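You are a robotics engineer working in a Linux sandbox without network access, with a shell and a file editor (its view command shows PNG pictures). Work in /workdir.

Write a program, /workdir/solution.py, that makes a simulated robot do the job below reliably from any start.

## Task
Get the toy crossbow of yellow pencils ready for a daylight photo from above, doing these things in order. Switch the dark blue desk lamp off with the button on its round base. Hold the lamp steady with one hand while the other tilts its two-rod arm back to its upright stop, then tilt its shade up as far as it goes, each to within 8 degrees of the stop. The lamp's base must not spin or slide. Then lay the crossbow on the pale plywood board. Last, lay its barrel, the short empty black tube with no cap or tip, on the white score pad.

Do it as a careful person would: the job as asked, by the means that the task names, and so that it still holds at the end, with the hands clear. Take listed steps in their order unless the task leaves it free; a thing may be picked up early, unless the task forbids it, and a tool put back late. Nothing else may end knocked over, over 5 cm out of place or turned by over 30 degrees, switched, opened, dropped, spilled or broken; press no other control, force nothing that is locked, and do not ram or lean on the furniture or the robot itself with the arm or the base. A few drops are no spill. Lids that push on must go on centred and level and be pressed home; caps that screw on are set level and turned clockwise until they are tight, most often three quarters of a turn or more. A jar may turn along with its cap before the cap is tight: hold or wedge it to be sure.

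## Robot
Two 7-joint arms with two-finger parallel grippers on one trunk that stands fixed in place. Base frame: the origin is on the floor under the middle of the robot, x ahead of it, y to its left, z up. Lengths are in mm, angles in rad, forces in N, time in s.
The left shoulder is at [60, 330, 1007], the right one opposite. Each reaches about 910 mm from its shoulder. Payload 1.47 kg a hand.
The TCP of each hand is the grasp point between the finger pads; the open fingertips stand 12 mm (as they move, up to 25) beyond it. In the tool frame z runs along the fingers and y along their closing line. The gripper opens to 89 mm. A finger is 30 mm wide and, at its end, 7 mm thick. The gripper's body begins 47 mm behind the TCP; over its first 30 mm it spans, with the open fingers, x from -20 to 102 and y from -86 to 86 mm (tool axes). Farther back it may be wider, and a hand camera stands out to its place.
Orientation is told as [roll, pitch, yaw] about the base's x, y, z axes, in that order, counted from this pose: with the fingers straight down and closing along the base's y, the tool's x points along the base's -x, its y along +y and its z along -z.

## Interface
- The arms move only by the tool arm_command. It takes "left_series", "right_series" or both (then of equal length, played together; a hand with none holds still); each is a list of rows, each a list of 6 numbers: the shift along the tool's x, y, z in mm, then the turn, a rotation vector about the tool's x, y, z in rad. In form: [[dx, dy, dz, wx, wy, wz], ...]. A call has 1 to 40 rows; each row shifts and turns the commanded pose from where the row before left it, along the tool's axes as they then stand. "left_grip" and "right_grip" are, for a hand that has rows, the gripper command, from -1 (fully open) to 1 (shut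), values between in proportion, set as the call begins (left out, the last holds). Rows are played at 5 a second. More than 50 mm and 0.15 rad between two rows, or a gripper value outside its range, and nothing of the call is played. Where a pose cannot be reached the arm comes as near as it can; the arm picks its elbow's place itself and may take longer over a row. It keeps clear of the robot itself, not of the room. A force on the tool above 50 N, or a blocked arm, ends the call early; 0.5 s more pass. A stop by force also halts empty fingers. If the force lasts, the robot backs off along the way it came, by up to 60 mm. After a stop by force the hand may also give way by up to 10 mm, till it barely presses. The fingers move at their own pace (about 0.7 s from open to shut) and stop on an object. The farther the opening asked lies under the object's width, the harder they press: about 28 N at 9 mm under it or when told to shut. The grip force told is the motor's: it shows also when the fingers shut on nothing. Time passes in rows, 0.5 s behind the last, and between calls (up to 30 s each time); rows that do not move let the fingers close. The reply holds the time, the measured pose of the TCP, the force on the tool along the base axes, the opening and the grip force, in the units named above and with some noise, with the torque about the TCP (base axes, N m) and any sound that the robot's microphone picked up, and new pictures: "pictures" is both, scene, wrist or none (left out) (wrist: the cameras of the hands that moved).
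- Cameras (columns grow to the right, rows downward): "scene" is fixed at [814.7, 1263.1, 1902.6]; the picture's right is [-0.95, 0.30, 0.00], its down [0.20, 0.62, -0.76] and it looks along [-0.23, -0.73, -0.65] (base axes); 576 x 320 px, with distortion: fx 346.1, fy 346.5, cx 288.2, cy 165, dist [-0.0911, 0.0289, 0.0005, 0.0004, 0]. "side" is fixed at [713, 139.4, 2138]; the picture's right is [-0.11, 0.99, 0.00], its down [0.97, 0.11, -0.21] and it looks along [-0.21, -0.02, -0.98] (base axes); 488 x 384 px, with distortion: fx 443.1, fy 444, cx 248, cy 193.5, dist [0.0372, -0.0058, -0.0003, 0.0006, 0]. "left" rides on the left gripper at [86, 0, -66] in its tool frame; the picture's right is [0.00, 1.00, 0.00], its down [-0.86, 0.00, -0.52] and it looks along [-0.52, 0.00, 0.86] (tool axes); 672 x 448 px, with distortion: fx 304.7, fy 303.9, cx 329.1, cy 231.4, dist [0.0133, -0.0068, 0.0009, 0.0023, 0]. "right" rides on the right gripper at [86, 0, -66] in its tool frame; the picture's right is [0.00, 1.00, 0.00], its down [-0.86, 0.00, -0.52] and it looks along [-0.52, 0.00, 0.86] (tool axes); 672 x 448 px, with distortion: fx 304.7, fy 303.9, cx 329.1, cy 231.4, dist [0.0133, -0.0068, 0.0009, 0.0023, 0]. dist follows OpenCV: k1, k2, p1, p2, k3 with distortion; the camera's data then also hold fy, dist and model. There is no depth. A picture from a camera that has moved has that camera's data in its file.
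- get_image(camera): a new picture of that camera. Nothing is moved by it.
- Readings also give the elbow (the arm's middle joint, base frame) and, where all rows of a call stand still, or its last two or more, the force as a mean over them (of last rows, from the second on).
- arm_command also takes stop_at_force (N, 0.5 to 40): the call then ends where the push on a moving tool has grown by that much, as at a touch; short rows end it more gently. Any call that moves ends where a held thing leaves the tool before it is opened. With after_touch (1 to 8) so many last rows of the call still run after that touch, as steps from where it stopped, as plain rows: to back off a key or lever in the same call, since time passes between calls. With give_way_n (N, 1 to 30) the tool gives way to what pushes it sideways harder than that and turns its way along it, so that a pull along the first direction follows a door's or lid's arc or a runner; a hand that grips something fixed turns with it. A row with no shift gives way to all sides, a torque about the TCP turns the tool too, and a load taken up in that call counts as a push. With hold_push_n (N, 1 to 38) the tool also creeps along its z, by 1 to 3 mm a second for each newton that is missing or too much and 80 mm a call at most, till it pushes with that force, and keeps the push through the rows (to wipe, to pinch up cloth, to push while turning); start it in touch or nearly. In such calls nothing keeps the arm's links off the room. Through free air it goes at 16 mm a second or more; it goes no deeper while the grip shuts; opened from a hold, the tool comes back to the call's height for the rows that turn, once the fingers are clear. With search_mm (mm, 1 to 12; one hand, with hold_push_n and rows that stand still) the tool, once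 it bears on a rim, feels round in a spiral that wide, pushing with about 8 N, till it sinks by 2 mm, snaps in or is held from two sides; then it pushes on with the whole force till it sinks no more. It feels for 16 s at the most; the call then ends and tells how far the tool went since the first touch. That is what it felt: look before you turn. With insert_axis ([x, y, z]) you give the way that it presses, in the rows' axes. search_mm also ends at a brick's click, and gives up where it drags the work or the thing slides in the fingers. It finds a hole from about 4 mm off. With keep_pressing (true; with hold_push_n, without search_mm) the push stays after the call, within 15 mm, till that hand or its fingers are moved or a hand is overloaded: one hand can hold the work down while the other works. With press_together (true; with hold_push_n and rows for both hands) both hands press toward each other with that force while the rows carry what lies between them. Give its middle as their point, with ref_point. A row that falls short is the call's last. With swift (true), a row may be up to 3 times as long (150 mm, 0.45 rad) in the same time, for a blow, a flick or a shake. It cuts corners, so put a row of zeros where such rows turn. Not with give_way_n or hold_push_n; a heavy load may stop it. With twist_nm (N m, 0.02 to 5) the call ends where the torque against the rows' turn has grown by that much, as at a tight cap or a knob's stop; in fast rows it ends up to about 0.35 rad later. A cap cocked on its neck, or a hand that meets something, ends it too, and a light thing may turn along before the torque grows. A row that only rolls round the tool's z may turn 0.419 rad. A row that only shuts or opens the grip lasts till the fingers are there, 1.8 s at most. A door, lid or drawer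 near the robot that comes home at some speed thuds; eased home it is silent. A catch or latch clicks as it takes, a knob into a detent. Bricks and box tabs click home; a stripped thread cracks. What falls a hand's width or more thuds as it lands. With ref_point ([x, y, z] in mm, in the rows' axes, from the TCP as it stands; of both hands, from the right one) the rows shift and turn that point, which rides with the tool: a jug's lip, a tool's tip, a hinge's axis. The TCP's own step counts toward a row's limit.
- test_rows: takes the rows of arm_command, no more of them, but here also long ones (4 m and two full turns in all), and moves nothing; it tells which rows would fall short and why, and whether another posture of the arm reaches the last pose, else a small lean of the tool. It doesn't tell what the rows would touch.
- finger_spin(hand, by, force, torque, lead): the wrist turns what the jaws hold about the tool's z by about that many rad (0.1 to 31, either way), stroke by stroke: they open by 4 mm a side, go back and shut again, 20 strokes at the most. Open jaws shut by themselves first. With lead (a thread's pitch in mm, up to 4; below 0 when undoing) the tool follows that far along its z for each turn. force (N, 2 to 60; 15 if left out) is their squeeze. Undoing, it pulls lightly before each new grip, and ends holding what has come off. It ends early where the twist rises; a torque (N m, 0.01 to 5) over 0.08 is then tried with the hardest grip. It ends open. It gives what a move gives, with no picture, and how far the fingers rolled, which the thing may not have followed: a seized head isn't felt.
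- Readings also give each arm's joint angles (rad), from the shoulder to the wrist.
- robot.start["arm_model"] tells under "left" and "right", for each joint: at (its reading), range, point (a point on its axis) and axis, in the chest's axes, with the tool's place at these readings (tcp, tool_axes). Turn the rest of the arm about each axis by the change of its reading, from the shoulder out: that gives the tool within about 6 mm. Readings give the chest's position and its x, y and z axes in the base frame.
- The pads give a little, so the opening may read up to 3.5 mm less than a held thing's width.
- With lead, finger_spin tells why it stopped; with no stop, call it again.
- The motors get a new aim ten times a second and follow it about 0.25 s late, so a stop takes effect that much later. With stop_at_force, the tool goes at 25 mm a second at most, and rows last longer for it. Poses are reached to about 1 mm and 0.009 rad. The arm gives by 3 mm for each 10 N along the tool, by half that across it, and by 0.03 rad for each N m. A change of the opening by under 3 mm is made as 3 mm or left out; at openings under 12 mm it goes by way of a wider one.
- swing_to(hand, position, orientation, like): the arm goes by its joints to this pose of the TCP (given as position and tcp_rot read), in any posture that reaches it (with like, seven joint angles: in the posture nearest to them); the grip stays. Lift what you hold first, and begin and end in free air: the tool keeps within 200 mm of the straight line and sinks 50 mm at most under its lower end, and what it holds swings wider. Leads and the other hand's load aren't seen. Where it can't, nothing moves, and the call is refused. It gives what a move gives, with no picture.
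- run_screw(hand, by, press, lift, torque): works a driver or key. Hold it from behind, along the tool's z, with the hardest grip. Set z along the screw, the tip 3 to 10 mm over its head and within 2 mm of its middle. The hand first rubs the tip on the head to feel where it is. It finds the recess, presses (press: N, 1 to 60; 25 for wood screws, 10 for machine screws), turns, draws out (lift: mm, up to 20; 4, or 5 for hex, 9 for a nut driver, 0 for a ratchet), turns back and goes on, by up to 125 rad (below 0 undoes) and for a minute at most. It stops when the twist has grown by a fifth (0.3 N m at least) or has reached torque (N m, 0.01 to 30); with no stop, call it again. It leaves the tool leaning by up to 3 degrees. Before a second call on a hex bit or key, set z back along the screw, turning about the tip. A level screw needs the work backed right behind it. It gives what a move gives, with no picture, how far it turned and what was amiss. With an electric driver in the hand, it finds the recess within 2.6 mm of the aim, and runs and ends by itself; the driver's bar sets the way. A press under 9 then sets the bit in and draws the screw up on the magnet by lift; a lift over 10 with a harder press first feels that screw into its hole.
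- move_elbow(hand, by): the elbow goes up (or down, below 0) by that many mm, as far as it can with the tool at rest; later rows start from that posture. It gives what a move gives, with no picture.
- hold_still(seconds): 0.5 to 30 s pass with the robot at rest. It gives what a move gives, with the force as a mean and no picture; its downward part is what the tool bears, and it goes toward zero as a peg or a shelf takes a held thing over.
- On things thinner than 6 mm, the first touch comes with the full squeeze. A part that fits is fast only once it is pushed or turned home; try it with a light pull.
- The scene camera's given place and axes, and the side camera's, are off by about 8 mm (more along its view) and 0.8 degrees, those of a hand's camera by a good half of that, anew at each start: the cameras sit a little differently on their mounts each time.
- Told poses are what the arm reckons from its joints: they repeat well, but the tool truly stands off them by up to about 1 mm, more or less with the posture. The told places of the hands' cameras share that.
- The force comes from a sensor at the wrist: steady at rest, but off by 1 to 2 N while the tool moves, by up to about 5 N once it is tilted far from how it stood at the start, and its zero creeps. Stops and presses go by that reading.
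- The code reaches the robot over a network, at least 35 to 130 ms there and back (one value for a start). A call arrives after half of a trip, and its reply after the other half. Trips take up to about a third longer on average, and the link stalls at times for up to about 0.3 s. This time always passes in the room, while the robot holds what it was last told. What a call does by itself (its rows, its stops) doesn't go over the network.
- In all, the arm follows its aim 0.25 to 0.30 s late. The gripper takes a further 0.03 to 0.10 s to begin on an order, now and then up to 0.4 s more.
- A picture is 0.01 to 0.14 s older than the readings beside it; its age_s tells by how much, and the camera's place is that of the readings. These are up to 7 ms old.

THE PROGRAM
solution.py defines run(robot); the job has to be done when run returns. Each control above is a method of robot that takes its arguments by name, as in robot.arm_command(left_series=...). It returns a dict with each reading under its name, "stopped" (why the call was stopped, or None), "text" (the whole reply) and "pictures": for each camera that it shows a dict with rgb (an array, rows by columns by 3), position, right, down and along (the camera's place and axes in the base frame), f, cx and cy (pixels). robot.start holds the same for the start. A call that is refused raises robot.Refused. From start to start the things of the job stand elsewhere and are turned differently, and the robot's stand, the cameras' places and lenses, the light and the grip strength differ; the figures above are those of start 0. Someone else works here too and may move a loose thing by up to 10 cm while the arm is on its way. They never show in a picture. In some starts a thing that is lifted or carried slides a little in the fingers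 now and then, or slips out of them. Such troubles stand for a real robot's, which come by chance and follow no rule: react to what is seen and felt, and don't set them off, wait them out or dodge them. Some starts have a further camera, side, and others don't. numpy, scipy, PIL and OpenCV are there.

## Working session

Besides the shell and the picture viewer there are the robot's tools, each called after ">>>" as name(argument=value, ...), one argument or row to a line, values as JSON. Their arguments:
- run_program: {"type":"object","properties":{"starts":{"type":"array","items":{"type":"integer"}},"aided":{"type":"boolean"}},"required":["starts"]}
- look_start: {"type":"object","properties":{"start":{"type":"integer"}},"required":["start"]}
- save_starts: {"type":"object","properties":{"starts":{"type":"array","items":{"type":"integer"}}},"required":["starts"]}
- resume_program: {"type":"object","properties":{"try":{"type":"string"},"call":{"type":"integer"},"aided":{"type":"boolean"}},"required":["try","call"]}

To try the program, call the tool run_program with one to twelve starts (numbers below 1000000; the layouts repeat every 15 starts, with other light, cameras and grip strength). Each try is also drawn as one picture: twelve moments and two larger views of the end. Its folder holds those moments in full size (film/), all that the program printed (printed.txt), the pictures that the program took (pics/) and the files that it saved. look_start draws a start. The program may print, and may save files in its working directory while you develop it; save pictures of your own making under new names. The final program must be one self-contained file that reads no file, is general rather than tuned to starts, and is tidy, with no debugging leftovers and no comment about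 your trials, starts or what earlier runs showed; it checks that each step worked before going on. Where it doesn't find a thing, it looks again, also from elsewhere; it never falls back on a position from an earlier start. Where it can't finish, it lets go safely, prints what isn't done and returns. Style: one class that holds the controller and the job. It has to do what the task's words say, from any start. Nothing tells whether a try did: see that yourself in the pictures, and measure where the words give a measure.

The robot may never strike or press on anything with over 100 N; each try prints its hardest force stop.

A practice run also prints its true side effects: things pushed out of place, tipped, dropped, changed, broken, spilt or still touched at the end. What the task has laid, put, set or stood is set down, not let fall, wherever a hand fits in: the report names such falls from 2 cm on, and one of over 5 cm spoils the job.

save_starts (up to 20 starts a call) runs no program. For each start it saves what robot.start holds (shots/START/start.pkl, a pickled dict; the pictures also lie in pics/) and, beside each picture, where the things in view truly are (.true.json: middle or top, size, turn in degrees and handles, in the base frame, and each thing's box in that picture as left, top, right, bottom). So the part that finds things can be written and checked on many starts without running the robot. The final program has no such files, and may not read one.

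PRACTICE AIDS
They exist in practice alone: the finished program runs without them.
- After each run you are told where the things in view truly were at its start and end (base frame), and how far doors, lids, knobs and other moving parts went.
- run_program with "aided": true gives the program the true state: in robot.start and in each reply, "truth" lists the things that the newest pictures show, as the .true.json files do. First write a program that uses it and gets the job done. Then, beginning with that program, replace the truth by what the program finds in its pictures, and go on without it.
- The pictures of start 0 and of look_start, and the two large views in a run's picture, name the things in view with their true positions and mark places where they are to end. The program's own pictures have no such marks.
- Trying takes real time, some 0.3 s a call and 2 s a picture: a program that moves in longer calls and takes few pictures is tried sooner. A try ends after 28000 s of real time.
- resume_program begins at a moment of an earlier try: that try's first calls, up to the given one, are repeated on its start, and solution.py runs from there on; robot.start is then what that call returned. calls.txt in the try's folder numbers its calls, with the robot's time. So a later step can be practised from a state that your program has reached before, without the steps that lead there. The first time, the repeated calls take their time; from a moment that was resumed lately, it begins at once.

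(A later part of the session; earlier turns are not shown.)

>>> run_program(
  starts=[1,4,6,8],
  aided=true,
)

```text
start 1: the program ran to its end; ended at 207 s after 102 calls; force stops 0; side effects: none; picture: runs/008_start1/film.png
truly, at the start (base frame, mm): lamp button middle [660.0, 260.0, 779.0], slid to -0.0 (shut 0.0, open 3.0); desk lamp middle [650.0, 330.0, 863.0], turned -90.0 degrees; lamp arm middle [644.0, 330.0, 1061.0], turned to 15.3 degrees (shut -25.0, open 35.0); lamp head middle [461.0, 331.0, 1161.0], turned to 0.0 degrees (shut -50.0, open 25.0); pencil crossbow middle [628.0, 647.0, 760.0], turned -90.0 degrees; plywood board middle [391.0, 586.0, 756.0], turned -22.0 degrees; pen barrel middle [342.0, 38.0, 754.0], turned -59.0 degrees; score pad middle [300.0, 395.0, 753.0], turned 132.0 degrees
truly, at the end (base frame, mm): lamp button middle [660.0, 260.0, 779.0], slid to -0.0 (shut 0.0, open 3.0); desk lamp middle [650.0, 330.0, 863.0], turned -90.0 degrees; lamp arm middle [725.0, 330.0, 1080.0], turned to -25.0 degrees (shut -25.0, open 35.0); lamp head middle [727.0, 331.0, 1323.0], turned to -50.0 degrees (shut -50.0, open 25.0); pencil crossbow middle [628.0, 647.0, 760.0], turned -90.0 degrees; plywood board middle [391.0, 586.0, 756.0], turned -22.0 degrees; pen barrel middle [342.0, 38.0, 754.0], turned -59.0 degrees; score pad middle [300.0, 395.0, 753.0], turned 132.0 degrees
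truly, parts that move: lamp button slides from 0 (shut) to 3 (open) mm: -0 at the start, -0 to 0.7 on the way, -0 at the end; lamp arm turns from -25 (shut) to 35 (open) degrees: 15.3 at the start, -25 to 15.8 on the way, -25 at the end; lamp head turns from -50 (shut) to 25 (open) degrees: 0 at the start, -50 to 0.5 on the way, -50 at the end; clothes peg trigger turns from 0 (shut) to 19 (open) degrees: -0 at the start, -0 to -0 on the way, -0 at the end; spring balance hook slides from 0 (shut) to 62 (open) mm: 0 at the start, 0 to 0 on the way, 0 at the end; kitchen scale tare button slides from 0 (shut) to 2 (open) mm: -0 at the start, -0 to -0 on the way, -0 at the end
359.5] F=[-0.3, 0.3, 0.7] w=88.9    
    swi l t=191 p=[539.8, 573.3, 1122.1] F=[-0.2, -0.3, 0.3] w=88.9    dq=0.05
    swi l t=193 p=[440.8, 657.1, 1166.6] F=[0.0, 0.2, 0.4] w=88.9    dq=0.01
    arm l t=194 p=[441.5, 657.4, 1166.2] F=[0.0, 0.3, 0.4] w=88.9    
    swi l t=197 p=[128.7, 638.6, 1180.7] F=[0.2, -0.1, 0.0] w=88.9    dq=0.03
[197]   choose look_from right ('#76 cost 0.47 gap 173 ag 0.37', array([ 0.31,  0.37, -0.29,  1.56,  1.57,  1.53, -1.91])) 0.1s
    arm r t=199 p=[533.2, 329.9, 843.3] F=[-0.2, -0.3, -0.1] w=88.9    
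    swi r t=202 p=[630.1, -48.5, 1166.0] F=[-0.1, 0.0, -0.2] w=88.9    dq=0.05
    arm r t=203 p=[630.4, -48.4, 1165.7] F=[-0.1, 0.1, -0.1] w=88.9    
    swi r t=205 p=[375.1, -573.7, 1163.6] F=[-0.3, -0.1, 0.1] w=88.9    dq=0.04
    swi r t=207 p=[128.4, -638.1, 1180.5] F=[-0.2, -0.3, -0.1] w=88.9    dq=0.04
[207] find_lamp [14, 15] 649.6 330.0 yaw 180.9 lean -7.1 bend 11.2 match 0.90 | err -0.4 0.0 yaw 0.9 lean -0.2 bend -0.4
[207] tilt_lamp -> 





............................................................................................................................................................................................................................................................................................................................................................................................................................................................................................................................................................................................................................................................................................................................................................................................................................................................................................................................................................................................................................................................................................................................................................................................................................................................................................................................................................................................................................................................................................................................................................

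start 4: the program ran to its end; ended at 209 s after 105 calls; force stops 0; side effects: none; picture: runs/008_start4/film.png
truly, at the start (base frame, mm): lamp button middle [710.0, 210.0, 779.0], slid to -0.0 (shut 0.0, open 3.0); desk lamp middle [700.0, 280.0, 863.0], turned -90.0 degrees; lamp arm middle [694.0, 280.0, 1061.0], turned to 15.3 degrees (shut -25.0, open 35.0); lamp head middle [511.0, 281.0, 1161.0], turned to 0.0 degrees (shut -50.0, open 25.0); pencil crossbow middle [678.0, 597.0, 760.0], turned -90.0 degrees; plywood board middle [353.0, 601.0, 756.0], turned -46.0 degrees; pen barrel middle [414.0, -43.0, 754.0], turned 120.0 degrees; score pad middle [351.0, 210.0, 753.0], turned -43.0 degrees
truly, at the end (base frame, mm): lamp button middle [710.0, 210.0, 779.0], slid to -0.0 (shut 0.0, open 3.0); desk lamp middle [700.0, 280.0, 863.0], turned -90.0 degrees; lamp arm middle [775.0, 280.0, 1080.0], turned to -25.0 degrees (shut -25.0, open 35.0); lamp head middle [777.0, 281.0, 1323.0], turned to -50.0 degrees (shut -50.0, open 25.0); pencil crossbow middle [678.0, 597.0, 760.0], turned -90.0 degrees; plywood board middle [353.0, 601.0, 756.0], turned -46.0 degrees; pen barrel middle [414.0, -43.0, 754.0], turned 120.0 degrees; score pad middle [351.0, 210.0, 753.0], turned -43.0 degrees
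truly, parts that move: lamp button slides from 0 (shut) to 3 (open) mm: -0 at the start, -0 to 2.3 on the way, -0 at the end; lamp arm turns from -25 (shut) to 35 (open) degrees: 15.3 at the start, -25 to 15.8 on the way, -25 at the end; lamp head turns from -50 (shut) to 25 (open) degrees: 0 at the start, -50 to 0.8 on the way, -50 at the end; clothes peg trigger turns from 0 (shut) to 19 (open) degrees: -0 at the start, -0 to -0 on the way, -0 at the end; spring balance hook slides from 0 (shut) to 62 (open) mm: 0 at the start, 0 to 0 on the way, 0 at the end; kitchen scale tare button slides from 0 (shut) to 2 (open) mm: -0 at the start, -0 to -0 on the way, -0 at the end
, 585.6, 1061.6] F=[0.2, 0.0, -0.2] w=88.9    dq=0.06
    swi l t=193 p=[492.9, 607.7, 1166.0] F=[0.0, 0.3, 0.2] w=88.9    dq=0.03
    arm l t=194 p=[492.4, 607.9, 1166.2] F=[0.1, 0.1, 0.1] w=88.9    
    swi l t=197 p=[128.6, 638.9, 1180.6] F=[0.3, 0.0, -0.2] w=88.9    dq=0.03
[197]   choose look_from right ('#76 cost 0.50 gap 173 ag 0.31', array([ 0.17,  0.56, -0.3 ,  1.29,  1.58,  1.65, -1.84])) 0.1s
    arm r t=199 p=[584.7, 279.4, 844.6] F=[0.4, 0.0, 0.3] w=88.9    
    swi r t=201 p=[676.8, -3.0, 983.0] F=[0.3, 0.0, 0.3] w=88.9    dq=0.02
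    swi r t=204 p=[680.8, -96.5, 1165.0] F=[0.6, 0.7, 0.6] w=88.9    dq=0.04
    arm r t=205 p=[681.4, -97.3, 1166.1] F=[0.8, 0.7, 0.7] w=88.9    
    swi r t=208 p=[373.8, -594.0, 1171.5] F=[0.2, 0.0, 0.0] w=88.9    dq=0.08
    swi r t=209 p=[128.9, -638.7, 1180.1] F=[0.0, 0.1, -0.1] w=88.9    dq=0.05
[209] find_lamp [14, 15] 700.4 280.5 yaw 180.5 lean -6.8 bend 10.9 match 0.90 | err 0.4 0.5 yaw 0.5 lean 0.1 bend -0.7
[209] tilt_lamp -> 





............................................................................................................................................................................................................................................................................................................................................................................................................................................................................................................................................................................................................................................................................................................................................................................................................................................................................................................................................................................................................................................................................................................................................................................................................................................................................................................................................................................................................................................................................................................................................................

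start 6: the program ran to its end; ended at 279 s after 134 calls; force stops 0; side effects: none; picture: runs/008_start6/film.png
truly, at the start (base frame, mm): lamp button middle [660.0, 60.0, 779.0], slid to -0.0 (shut 0.0, open 3.0); desk lamp middle [650.0, 130.0, 863.0], turned -90.0 degrees; lamp arm middle [644.0, 130.0, 1061.0], turned to 15.3 degrees (shut -25.0, open 35.0); lamp head middle [461.0, 131.0, 1161.0], turned to 0.0 degrees (shut -50.0, open 25.0); pencil crossbow middle [628.0, 447.0, 760.0], turned -90.0 degrees; plywood board middle [342.0, 439.0, 756.0], turned -92.0 degrees; pen barrel middle [425.0, -304.0, 754.0], turned -150.0 degrees; score pad middle [333.0, 67.0, 753.0], turned 141.0 degrees
truly, at the end (base frame, mm): lamp button middle [660.0, 60.0, 779.0], slid to -0.0 (shut 0.0, open 3.0); desk lamp middle [650.0, 130.0, 863.0], turned -90.0 degrees; lamp arm middle [725.0, 130.0, 1080.0], turned to -25.0 degrees (shut -25.0, open 35.0); lamp head middle [727.0, 131.0, 1323.0], turned to -50.0 degrees (shut -50.0, open 25.0); pencil crossbow middle [628.0, 447.0, 760.0], turned -90.0 degrees; plywood board middle [342.0, 439.0, 756.0], turned -92.0 degrees; pen barrel middle [425.0, -304.0, 754.0], turned -150.0 degrees; score pad middle [333.0, 67.0, 753.0], turned 141.0 degrees
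truly, parts that move: lamp button slides from 0 (shut) to 3 (open) mm: -0 at the start, -0 to 1.4 on the way, -0 at the end; lamp arm turns from -25 (shut) to 35 (open) degrees: 15.3 at the start, -25 to 15.8 on the way, -25 at the end; lamp head turns from -50 (shut) to 25 (open) degrees: 0 at the start, -50 to 0.3 on the way, -50 at the end; clothes peg trigger turns from 0 (shut) to 19 (open) degrees: -0 at the start, -0 to -0 on the way, -0 at the end; spring balance hook slides from 0 (shut) to 62 (open) mm: 0 at the start, 0 to 0 on the way, 0 at the end
n something, up to 23 N'] dq=0.11
    swi l t=264 p=[475.6, 442.0, 1003.7] F=[2.1, -0.3, -0.8] w=88.9    dq=0.03
    swi l t=266 p=[531.0, 494.3, 1166.6] F=[2.2, -0.6, -1.6] w=88.9    dq=0.00
    arm l t=267 p=[530.9, 494.6, 1166.8] F=[1.8, -0.7, -1.5] w=88.9    
    swi l t=269 p=[277.8, 619.6, 1147.8] F=[1.5, -0.3, -0.1] w=88.9    dq=0.05
    swi l t=271 p=[129.0, 637.7, 1180.4] F=[-0.2, -0.1, -0.3] w=88.9    dq=0.03
[271]   choose look_from right ('#76 cost 0.34 gap 172 ag 0.35', array([-0.25,  0.44, -0.08,  1.43,  1.38,  1.85, -1.92])) 0.1s
    arm r t=273 p=[535.6, 129.4, 851.9] F=[0.4, -0.2, -0.3] w=88.9    
    swi r t=275 p=[628.8, -248.4, 1166.5] F=[0.6, -0.4, -0.1] w=88.9    dq=0.03
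    arm r t=276 p=[629.0, -248.1, 1166.4] F=[0.7, -0.5, -0.2] w=88.9    
    swi r t=279 p=[128.8, -638.1, 1180.9] F=[0.6, -0.3, -0.4] w=88.9    dq=0.05
[279] find_lamp [17, 18] 648.7 130.4 yaw 180.5 lean -6.8 bend 9.8 match 0.90 | err -1.3 0.4 yaw 0.5 lean 0.1 bend -1.8
[279] tilt_lamp -> 





............................................................................................................................................................................................................................................................................................................................................................................................................................................................................................................................................................................................................................................................................................................................................................................................................................................................................................................................................................................................................................................................................................................................................................................................................................................................................................................................................................................................................................................................................................................................................................

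start 8: the program ran to its end; ended at 209 s after 106 calls; force stops 0; side effects: none; picture: runs/008_start8/film.png
truly, at the start (base frame, mm): lamp button middle [660.0, -340.0, 779.0], slid to -0.0 (shut 0.0, open 3.0); desk lamp middle [650.0, -270.0, 863.0], turned -90.0 degrees; lamp arm middle [644.0, -270.0, 1061.0], turned to 15.3 degrees (shut -25.0, open 35.0); lamp head middle [461.0, -269.0, 1161.0], turned to 0.0 degrees (shut -50.0, open 25.0); pencil crossbow middle [628.0, 47.0, 760.0], turned -90.0 degrees; plywood board middle [385.0, 45.0, 756.0], turned 85.0 degrees; pen barrel middle [331.0, -600.0, 754.0], turned -97.0 degrees; score pad middle [305.0, -276.0, 753.0], turned 114.0 degrees
truly, at the end (base frame, mm): lamp button middle [660.0, -340.0, 779.0], slid to -0.0 (shut 0.0, open 3.0); desk lamp middle [650.0, -270.0, 863.0], turned -90.0 degrees; lamp arm middle [725.0, -270.0, 1080.0], turned to -25.0 degrees (shut -25.0, open 35.0); lamp head middle [727.0, -269.0, 1323.0], turned to -50.0 degrees (shut -50.0, open 25.0); pencil crossbow middle [628.0, 47.0, 760.0], turned -90.0 degrees; plywood board middle [385.0, 45.0, 756.0], turned 85.0 degrees; pen barrel middle [331.0, -600.0, 754.0], turned -97.0 degrees; score pad middle [305.0, -276.0, 753.0], turned 114.0 degrees
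truly, parts that move: lamp button slides from 0 (shut) to 3 (open) mm: -0 at the start, -0 to 1 on the way, -0 at the end; lamp arm turns from -25 (shut) to 35 (open) degrees: 15.3 at the start, -25 to 15.8 on the way, -25 at the end; lamp head turns from -50 (shut) to 25 (open) degrees: 0 at the start, -50 to 0.3 on the way, -50 at the end; spring balance hook slides from 0 (shut) to 62 (open) mm: 0 at the start, 0 to 0 on the way, 0 at the end; clothes peg trigger turns from 0 (shut) to 19 (open) degrees: -0 at the start, -0 to -0 on the way, -0 at the end; red target paddle turns from 0 (shut) to 92 (open) degrees: -0 at the start, -0 to -0 on the way, -0 at the end; kitchen scale tare button slides from 0 (shut) to 2 (open) mm: -0 at the start, -0 to -0 on the way, -0 at the end; blue target paddle turns from 0 (shut) to 92 (open) degrees: -0 at the start, -0 to -0 on the way, -0 at the end
0.3, 1062.1] F=[0.4, 0.5, 0.1] w=88.8    dq=0.02
    swi r t=194 p=[441.6, -597.7, 1166.4] F=[0.8, 0.0, 0.1] w=88.8    dq=0.01
    arm r t=194 p=[441.9, -597.1, 1166.8] F=[0.8, 0.1, 0.1] w=88.8    
    swi r t=198 p=[129.2, -638.6, 1180.8] F=[0.0, 0.2, -0.2] w=88.8    dq=0.04
[198]   choose look_from left ('#76 cost 0.47 gap 172 ag 0.37', array([ 0.21,  0.37, -0.31,  1.56,  1.53,  1.65, -1.92])) 0.1s
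    arm l t=200 p=[534.6, -268.6, 846.2] F=[0.8, 0.1, 0.1] w=88.8    
    swi l t=202 p=[630.1, 16.3, 986.8] F=[0.6, 0.4, 0.2] w=88.8    dq=0.01
    swi l t=203 p=[630.3, 108.4, 1166.5] F=[0.6, 0.3, 0.3] w=88.8    dq=0.05
    arm l t=204 p=[630.4, 108.4, 1166.6] F=[0.3, 0.4, 0.4] w=88.8    
    swi l t=208 p=[361.6, 577.1, 1161.4] F=[0.8, -0.1, 0.3] w=88.8    dq=0.05
    swi l t=209 p=[129.8, 637.7, 1180.2] F=[1.1, 0.3, -0.2] w=88.8    dq=0.05
[209] find_lamp [14, 15] 650.2 -270.2 yaw 180.0 lean -7.3 bend 11.8 match 0.91 | err 0.2 -0.2 yaw -0.0 lean -0.4 bend 0.2
[209] tilt_lamp -> 





............................................................................................................................................................................................................................................................................................................................................................................................................................................................................................................................................................................................................................................................................................................................................................................................................................................................................................................................................................................................................................................................................................................................................................................................................................................................................................................................................................................................................................................................................................................................................................
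```

```bash
cd /workdir && ls && wc -l src/*.py dev/*.py && cat build.sh && cat src/00_head.py src/10_motion.py
```

```text
__pycache__
build.sh
dev
out
pics
runs
shots
solution.py
src
start0
   72 src/00_head.py
  306 src/10_motion.py
  122 src/20_sight.py
   33 src/25_calib.py
   88 src/30_lampsight.py
   52 src/35_survey.py
   63 src/40_lamp.py
  174 src/45_lampdo.py
   45 dev/cal0.py
    9 dev/common.py
   25 dev/ex1.py
   31 dev/ex2.py
   24 dev/ex3.py
   20 dev/ex4.py
   49 dev/ex5.py
    6 dev/ex6.py
   34 dev/geo0.py
   14 dev/geo1.py
   45 dev/harness.py
   34 dev/kin.py
   48 dev/lib.py
    6 dev/ls.py
   35 dev/off.py
   24 dev/plan0.py
   36 dev/sph0.py
    8 dev/t_lamp0.py
   33 dev/t_shape.py
 1436 total
#!/bin/bash
cd /workdir
if [ -z "$1" ]; then cat src/*.py > solution.py; else cat src/[0-8]*.py dev/harness.py dev/$1.py > solution.py; fi
python3 -m py_compile solution.py
"""Readies a toy crossbow for a daylight photo: lamp off and tilted away, crossbow and barrel laid out.

Lengths are in mm, angles in rad and forces in N; places are in the robot's base frame.
"""
from functools import partial
from itertools import combinations, product
from types import SimpleNamespace

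import cv2
import numpy as np
from scipy import ndimage
from scipy.optimize import least_squares, minimize
from scipy.spatial.distance import cdist
from scipy.spatial.transform import Rotation

HANDS = ("left", "right")
UP = np.array([0.0, 0.0, 1.0])
FINGERS_DOWN = np.diag([-1.0, 1.0, -1.0])
DEG = np.pi / 180

# Balls that cover an arm stretched upright: link, place from the shoulder, radius.
ARM_BALLS = np.array([
    (0, 0, 0, -200, 70), (0, 0, 0, -100, 70), (1, 0, 0, 0, 85), (2, 0, -75, 30, 62), (2, 0, -65, 125, 60),
    (2, 0, 0, 170, 68), (3, 15, 0, 240, 68), (3, 52, 0, 293, 92), (4, 10, 0, 370, 88), (4, -25, 0, 440, 62),
    (5, -25, 0, 505, 62), (5, -25, 0, 570, 80), (5, -25, 0, 635, 86), (6, -90, 0, 640, 58),
    (6, -101, 0, 690, 50), (6, -101, 0, 732, 46)], float)
MAST_BALLS = np.array([(-100, 0, z, 50) for z in range(780, 1480, 60)] + [(-70, 0, 1540, 130)], float)
PARKED = np.array([-1.35, -0.5, 0.0, 1.9, 0.0, 1.7, 0.0])
FULL_OPENING = 88.8
# Corners of a finger as its own camera sees it: half its width, outward from its pad, back from its tip.
FINGER_PIECES = ([(19, -4, 4), (19, 10, 4), (19, -4, -60), (19, 20, -40), (19, 24, -60)],
                 [(19, -4, -48), (19, 24, -44), (19, 56, -62), (19, 60, -100), (19, -30, -100)])
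DESK_HEIGHT = 750.0
WORK_AREA = np.array([(180.0, -900.0), (950.0, 900.0)])
CAMERA_PLACE = np.array([86.0, 0.0, -66.0])
CAMERA_AXES = Rotation.from_matrix([[0, -0.8553, -0.518], [1, 0, 0], [0, -0.518, 0.8553]]).as_matrix()

# The lamp, in its own axes: forward (to the shade), sideways, up, from the middle of its foot.
BASE_RADIUS, BASE_RIM, BASE_TOP = 139.0, 14.0, 26.0
BUTTON = np.array([-10.0, 70.0, 33.0])
HOLD_SPOT = np.array([115.0, 0.0, 20.0])
ARM_PIVOT = np.array([-60.0, 0.0, 210.0])
ARM_LENGTH, ROD_OFFSET = 257.7, 22.0
ARM_STOP = -6.9 * DEG      # lean of the rods from the vertical at their upright stop
SHADE_STOP = 11.6 * DEG    # bend of the neck from the rods with the shade fully up
SHADE_REACH, SHADE_RADIUS, SHADE_FACE = 115.0, 51.0, 22.0
# Radius and height of the rings that shape the base, the button from its top and the shade from its face.
BASE_RINGS = np.array([(136.5, 0), (138, BASE_RIM), (90, BASE_TOP)])
BUTTON_RINGS = np.array([(14, -7), (14, -4), (10, 0)])
SHADE_RINGS = np.array([(47, 0), (47, 9), (30, 33)])
HOLD_FORCE = 26.0


class Unfinished(Exception):
    """A step of the job could not be done."""


class CrossbowPhoto:
    """Controller for both arms, and the job itself."""

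    def __init__(self, robot):
        self.robot = robot
        self.state = robot.start
        self.random = np.random.default_rng(0)
        self.chains = {hand: self.read_chain(hand) for hand in HANDS}
        self.aim = {hand: self.pose(hand) for hand in HANDS}
        self.mount = {hand: np.zeros(6) for hand in HANDS}
        self.desk = DESK_HEIGHT
        self.lamp = None
        self.lamp_doubt = 0.0
        self.hold = None

    # ------------------------------------------------------------------ geometry

    @staticmethod
    def unit(vector):
        vector = np.asarray(vector, float)
        return vector / np.linalg.norm(vector, axis=-1, keepdims=True)

    @staticmethod
    def heading(angle):
        return np.array([np.cos(angle), np.sin(angle), 0.0])

    @staticmethod
    def turn(vector):
        return Rotation.from_rotvec(vector).as_matrix()

    def axes(self, z, x_near):
        """Tool axes with the fingers along z and the camera's side as near as can be to x_near."""
        z = self.unit(z)
        x = self.unit(x_near - z * np.dot(x_near, z))
        return np.column_stack([x, np.cross(z, x), z])

    @staticmethod
    def tip_length(opening):
        """How far the fingertips stand beyond the TCP; the fingers swing on 55 mm links."""
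        return np.sqrt(55.0 ** 2 - (opening / 2 - 9) ** 2) - 30

    @staticmethod
    def other(hand):
        return HANDS[1 - HANDS.index(hand)]

    # ------------------------------------------------------------------ readings

    def pose(self, hand):
        turned = Rotation.from_euler("xyz", self.state[f"{hand}_tcp_rot"]).as_matrix()
        return np.array(self.state[f"{hand}_position"], float), turned @ FINGERS_DOWN

    def joints(self, hand):
        return np.array(self.state[f"{hand}_joint angles"], float)

    def force(self, hand):
        return np.array(self.state[f"{hand}_contact_force"], float)

    def opening(self, hand):
        return float(self.state[f"{hand}_gripper_width"])

    def shoulder(self, hand):
        return self.chains[hand].points[0]

    # ------------------------------------------------------------------ kinematics

    def read_chain(self, hand):
        """The arm's joint axes and tool, restated for all joint angles at zero."""
        model = self.state["arm_model"][hand]
        origin, chest = np.array(self.state["chest position"]), np.array(self.state["chest axes"])
        told = SimpleNamespace(points=origin + np.array(model["point"]) @ chest,
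                               axes=self.unit(np.array(model["axis"]) @ chest))
        turns, shifts = (part[0] for part in self.link_frames(told, -np.array([model["at"]])))
        tool = Rotation.from_matrix((np.array(model["tool_axes"]) @ chest).T).as_matrix()
        return SimpleNamespace(points=np.einsum("jab,jb->ja", turns[:7], told.points) + shifts[:7],
                               axes=np.einsum("jab,jb->ja", turns[:7], told.axes),
                               tcp=turns[7] @ (origin + np.array(model["tcp"]) @ chest) + shifts[7],
                               tool=turns[7] @ tool, limits=np.array(model["range"]))

    def link_frames(self, chain, q):
        turns, shifts = [np.tile(np.eye(3), (len(q), 1, 1))], [np.zeros((len(q), 3))]
        for point, axis, angle in zip(chain.points, chain.axes, q.T):
            pivot = turns[-1] @ point + shifts[-1]
            turns.append(turns[-1] @ self.turn(angle[:, None] * axis))
            shifts.append(pivot - turns[-1] @ point)
        return np.stack(turns, 1), np.stack(shifts, 1)

    def forward(self, hand, q):
        """TCP, tool axes and Jacobian (lengths in units of 300 mm) for each row of joint angles."""
        chain = self.chains[hand]
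        turns, shifts = self.link_frames(chain, q)
        tcp = turns[:, 7] @ chain.tcp + shifts[:, 7]
        points = np.einsum("njab,jb->nja", turns[:, :7], chain.points) + shifts[:, :7]
        axes = np.einsum("njab,jb->nja", turns[:, :7], chain.axes)
        jacobian = np.concatenate([np.cross(axes, tcp[:, None] - points) / 300, axes], 2).transpose(0, 2, 1)
        return tcp, turns[:, 7] @ chain.tool, jacobian

    def inverse(self, hand, places, tools, q, rounds):
        """Moves each row of joint angles the shortest way to its pose, and tells which arrive."""
        q, busy = q.copy(), np.arange(len(q))
        for _ in range(rounds):
            tcp, tool, jacobian = self.forward(hand, q[busy])
            twist = Rotation.from_matrix(tools[busy] @ tool.transpose(0, 2, 1)).as_rotvec()
            error = np.concatenate([(places[busy] - tcp) / 300, twist], 1)
            far = np.abs(error).max(1) > 5e-4
            busy, error, jacobian = busy[far], error[far], jacobian[far]
            if not len(busy):
                break
            back = jacobian.transpose(0, 2, 1)
            step = (back @ np.linalg.solve(jacobian @ back + 1e-3 * np.eye(6), error[..., None]))[..., 0]
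            q[busy] += step / np.maximum(1, np.abs(step).max(1, keepdims=True) / 0.35)
        return q, ~np.isin(np.arange(len(q)), busy)

    # ------------------------------------------------------------------ clearance

    def balls(self, hand, q, opening):
        """Centres and radii of balls that cover the arm; the last four cover the fingers."""
        chain, tip, half = self.chains[hand], self.tip_length(opening), opening / 2
        pairs = [(18, -120, 42), (24, -85, 36), (26, -62, 26), (half + 27, tip - 72, 22),
                 (half + 10, tip - 42, 19), (half + 4, tip - 15, 17)]
        gripper = np.array([(-48, 0, -100, 28), (94, 0, -78, 24), (58, 0, -102, 16)]
                           + [(0, side * y, z, r) for y, z, r in pairs for side in (-1, 1)])
        links = np.r_[ARM_BALLS[:, 0], [7] * len(gripper)].astype(int)
        centres = np.vstack([chain.points[0] + ARM_BALLS[:, 1:4], chain.tcp + gripper[:, :3] @ chain.tool.T])
        turns, shifts = self.link_frames(chain, q)
        return (np.einsum("nkab,kb->nka", turns[:, links], centres) + shifts[:, links],
                np.r_[ARM_BALLS[:, 4], gripper[:, 3]])

    def lamp_frames(self, lamp):
        """Origin and axes of the lamp's base, arm and head; the last two have z along the rods and the neck."""
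        base = np.array([lamp.x, lamp.y, self.desk]), self.turn(UP * lamp.yaw)
        arm = base[0] + base[1] @ ARM_PIVOT, base[1] @ self.turn([0, lamp.lean, 0])
        head = arm[0] + arm[1][:, 2] * ARM_LENGTH, arm[1] @ self.turn([0, lamp.bend, 0])
        return base, arm, head

    def lamp_rods(self, lamp):
        """Ends and radius of the lamp's post, hinges, rods and neck."""
        base, arm, head = self.lamp_frames(lamp)
        parts = [(base, (ARM_PIVOT[0], 0, BASE_TOP), ARM_PIVOT, 10), (arm, (0, -22, 0), (0, 22, 0), 15),
                 (arm, (0, -ROD_OFFSET, 0), (0, -ROD_OFFSET, ARM_LENGTH), 4.5),
                 (arm, (0, ROD_OFFSET, 0), (0, ROD_OFFSET, ARM_LENGTH), 4.5),
                 (head, (0, -24, 0), (0, 24, 0), 10), (head, (0, 0, 0), (0, 0, 75), 7)]
        return [(origin + axes @ a, origin + axes @ b, radius) for (origin, axes), a, b, radius in parts]

    def lamp_distance(self, points, lamp):
        base, _, head = self.lamp_frames(lamp)
        gaps = []
        for a, b, radius in self.lamp_rods(lamp):
            share = np.clip((points - a) @ (b - a) / np.dot(b - a, b - a), 0, 1)
            gaps.append(np.linalg.norm(points - a - share[..., None] * (b - a), axis=-1) - radius)
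        for middle, normal, radius, half in ((base[0], UP, BASE_RADIUS, BASE_TOP),
                                             (head[0] + head[1] @ (4, 0, SHADE_REACH), head[1][:, 0], SHADE_RADIUS, 19)):
            along = (points - middle) @ normal
            across = np.linalg.norm(points - middle - along[..., None] * normal, axis=-1)
            gaps.append(np.hypot(np.maximum(across - radius, 0), np.maximum(np.abs(along) - half, 0)))
        return np.min(gaps, 0) - self.lamp_doubt

    def clearance(self, hand, q, opening, lamp=None, floor=0.0, working=False):
        """Least gap to the desk (raised by floor), the lamp and the robot; working fingers are left out."""
        centres, radii = self.balls(hand, q, opening)
        room = centres[:, 2:, 2] - self.desk - floor
        if lamp or self.lamp:
            room = np.minimum(room, self.lamp_distance(centres[:, 2:], lamp or self.lamp))
        room = (room - radii[2:])[:, :-4 if working else None]
        other = self.other(hand)
        beside, beside_radii = self.balls(other, self.joints(other)[None], self.opening(other))
        fixed = np.vstack([np.column_stack([beside[0], beside_radii]), MAST_BALLS])
        robot = np.linalg.norm(centres[:, 5:, None] - fixed[:, :3], axis=-1) - radii[5:, None] - fixed[:, 3]
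        own = np.linalg.norm(centres[:, 12:, None] - centres[:, None, :8], axis=-1) - radii[12:, None] - radii[:8]
        return np.min([room.min(1), robot.min((1, 2)), own.min((1, 2)) + 20], 0)

    def joint_margin(self, hand, q):
        """Least turn left in any joint; the wrist is also kept from folding the camera onto the forearm."""
        low, high = self.chains[hand].limits.T
        return np.minimum(np.minimum(q - low, high - q).min(1), q[:, 5] + 1.0)

    # ------------------------------------------------------------------ planning

    def choose(self, hand, ways, opening, lamps=None, costs=None, gap=12.0, posture=None, seeds=10):
        """Picks the way (a list of tool poses) and the posture that the arm can follow best, or None.

        lamps gives the lamp's shape at each pose, where it changes. With a posture, all ways begin from it.
        """
        places = np.array([[place for place, _ in way] for way in ways])
        tools = np.array([[tool for _, tool in way] for way in ways])
        index = np.repeat(np.arange(len(ways)), seeds if posture is None else 1)
        if posture is None:
            q = [0, 0.2, 0, 1.7, 0, 1.2, 0] + self.random.uniform(-1, 1, (len(index), 7)) * [.6, .4, .7, .4, 1.8, .6, 2.6]
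            offset = places[index, 0] - 200 * tools[index, 0, :, 2] - self.shoulder(hand)
            q[:, 0] += np.arctan2(offset[:, 1], offset[:, 0]) * np.sign(self.chains[hand].axes[0, 2])
        else:
            q = np.tile(posture, (len(index), 1))
        first, least, agility = q, np.full(len(q), np.inf), np.full(len(q), np.inf)
        for step in range(places.shape[1]):
            q, fine = self.inverse(hand, places[index, step], tools[index, step], q, 25 if step else 40)
            if step == 0:
                if posture is None:
                    q = (q + np.pi) % (2 * np.pi) - np.pi
                first = q
            least = np.minimum(least, self.clearance(hand, q, opening, lamps and lamps[step], working=step > 0))
            agility = np.minimum(agility, np.linalg.svd(self.forward(hand, q)[2], compute_uv=False)[:, -1])
            fine &= (least > gap) & (self.joint_margin(hand, q) > 0.12) & (agility > 0.05)
            index, q, first, least, agility = index[fine], q[fine], first[fine], least[fine], agility[fine]
            if not len(index):
                return None
        cost = (0.5 * np.abs(first[:, 2]) + 0.08 * np.abs(first - self.joints(hand)).max(1) + 0.06 / agility
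                - np.minimum(least, 60) / 60 + (0 if costs is None else np.array(costs)[index]))
        best = np.argmin(cost)
        return SimpleNamespace(hand=hand, index=index[best], way=ways[index[best]], posture=first[best],
                               cost=cost[best], gap=least[best], agility=agility[best])

    def route(self, hand, goal):
        """Postures between which straight joint moves stay clear of everything, or None."""
        start, opening = self.joints(hand), self.opening(hand)
        ends = np.array([start, goal])
        lowest = self.balls(hand, ends, opening)
        floor = np.clip((lowest[0][:, 2:, 2] - lowest[1][2:]).min() - self.desk - 35, 0, 70)
        gaps = np.minimum(self.clearance(hand, ends, opening, floor=floor) - 3, 30)
        farthest = max(self.forward(hand, ends)[0][:, 0].max() + 40, 520)

        def free(a, b):
            q = np.linspace(a, b, int(np.abs(b - a).max() / 0.04) + 2)
            needed = np.full(len(q), 30.0)
            for end, gap in zip(ends, gaps):
                needed = np.minimum(needed, gap + 40 * np.maximum(np.abs(q - end).max(1) - 0.1, 0))
            return np.all(self.clearance(hand, q, opening, floor=floor) > needed)

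        trees = [[start]], [[goal]]
        if free(start, goal):
            return [goal]
        for attempt in range(1500):
            spread = np.array([1, 1, 0.6, 1, 0.8, 0.8, 0.5]) * min(0.3 + attempt / 300, 1.0)
            via = start + (goal - start) * self.random.uniform() + self.random.normal(size=7) * spread
            if (self.joint_margin(hand, via[None])[0] < 0.1 or self.forward(hand, via[None])[0][0, 0] > farthest
                    or self.clearance(hand, via[None], opening, floor=125)[0] < 35):
                continue
            links = []
            for tree in trees:
                nearest = min(tree, key=lambda path: np.linalg.norm(path[-1] - via))
                links.append(next((path for path in (tree[0], nearest) if free(path[-1], via)), None))
                if links[-1]:
                    tree.append(links[-1] + [via])
            if all(links):
                return links[0][1:] + [via] + links[1][::-1]
        return None

    # ------------------------------------------------------------------ moving

    def call(self, hand, control, /, **arguments):
        """Runs one control. Where it ends early or finds its own way, the aim becomes the measured pose."""
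        self.state = getattr(self.robot, control)(**arguments)
        if self.state["stopped"] or control == "swing_to":
            self.aim[hand] = self.pose(hand)
        return self.state["stopped"]

    def swing(self, hand, goal):
        """Goes through free air to a posture, in legs short enough to keep to the planned route."""
        route = self.route(hand, goal)
        for posture in route or []:
            share = 0.0
            while share < 1.0:
                share = self.swing_leg(hand, posture)
                if not share:
                    return False
        return route is not None

    def swing_leg(self, hand, posture):
        """Swings as far toward a posture as one move may, and returns that share of the way."""
        start = self.joints(hand)
        for share in (1.0, 0.7, 0.5, 0.35, 0.2, 0.1):
            q = np.linspace(start, start + (posture - start) * share, 13)
            tcp, tool, _ = self.forward(hand, q)
            bulge = np.linalg.norm(tcp - np.linspace(tcp[0], tcp[-1], len(q)), axis=1).max()
            if bulge > 110 or tcp[:, 2].min() < min(tcp[0, 2], tcp[-1, 2]) - 25:
                continue
            turned = Rotation.from_matrix(tool[-1] @ FINGERS_DOWN.T).as_euler("xyz")
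            try:
                stopped = self.call(hand, "swing_to", hand=hand, position=tcp[-1].tolist(),
                                    orientation=turned.tolist(), like=q[-1].tolist())
            except self.robot.Refused:
                continue
            return 0.0 if stopped else share
        return 0.0

    def glide(self, hand, poses, step=30.0, opening=None, rest=0, **options):
        """Plays straight moves through the poses, then rest still rows. Returns why it stopped early, if it did."""
        place, tool = self.aim[hand]
        rows = []
        for next_place, next_tool in poses:
            twist = Rotation.from_matrix(tool.T @ next_tool).as_rotvec()
            count = int(max(np.linalg.norm(next_place - place) / step, np.linalg.norm(twist) / min(step / 250, 0.12))) + 1
            for _ in range(count):
                rows.append([*(tool.T @ (next_place - place) / count), *(twist / count)])
                tool = tool @ self.turn(twist / count)
            place = next_place
        rows = np.array(rows + [[0.0] * 6] * rest).tolist()
        if opening is not None:
            options[f"{hand}_grip"] = float(np.clip(1 - 2 * opening / FULL_OPENING, -1, 1))
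        self.aim[hand] = place, tool
        for first in range(0, len(rows), 40):
            if self.call(hand, "arm_command", **{f"{hand}_series": rows[first:first + 40]}, **options):
                break
        return self.state["stopped"]

    def shift(self, hand, by, **options):
        place, tool = self.aim[hand]
        return self.glide(hand, [(place + by, tool)], **options)

    def set_opening(self, hand, opening):
        return self.glide(hand, [], opening=opening, rest=3)


    def touch(self, hand, by, force=2.5):
        """Moves slowly until the tool meets something, and tells whether it did."""
        return bool(self.shift(hand, by, step=3, stop_at_force=force))

    def go_to(self, plan):
        """Swings to the first pose of a plan, if there is one, and tells whether the hand got there."""
        return plan is not None and self.swing(plan.hand, plan.posture) and not self.glide(plan.hand, plan.way[:1])

    def park(self, hand):
        return np.abs(self.joints(hand) - PARKED).max() < 0.1 or self.swing(hand, PARKED)
```

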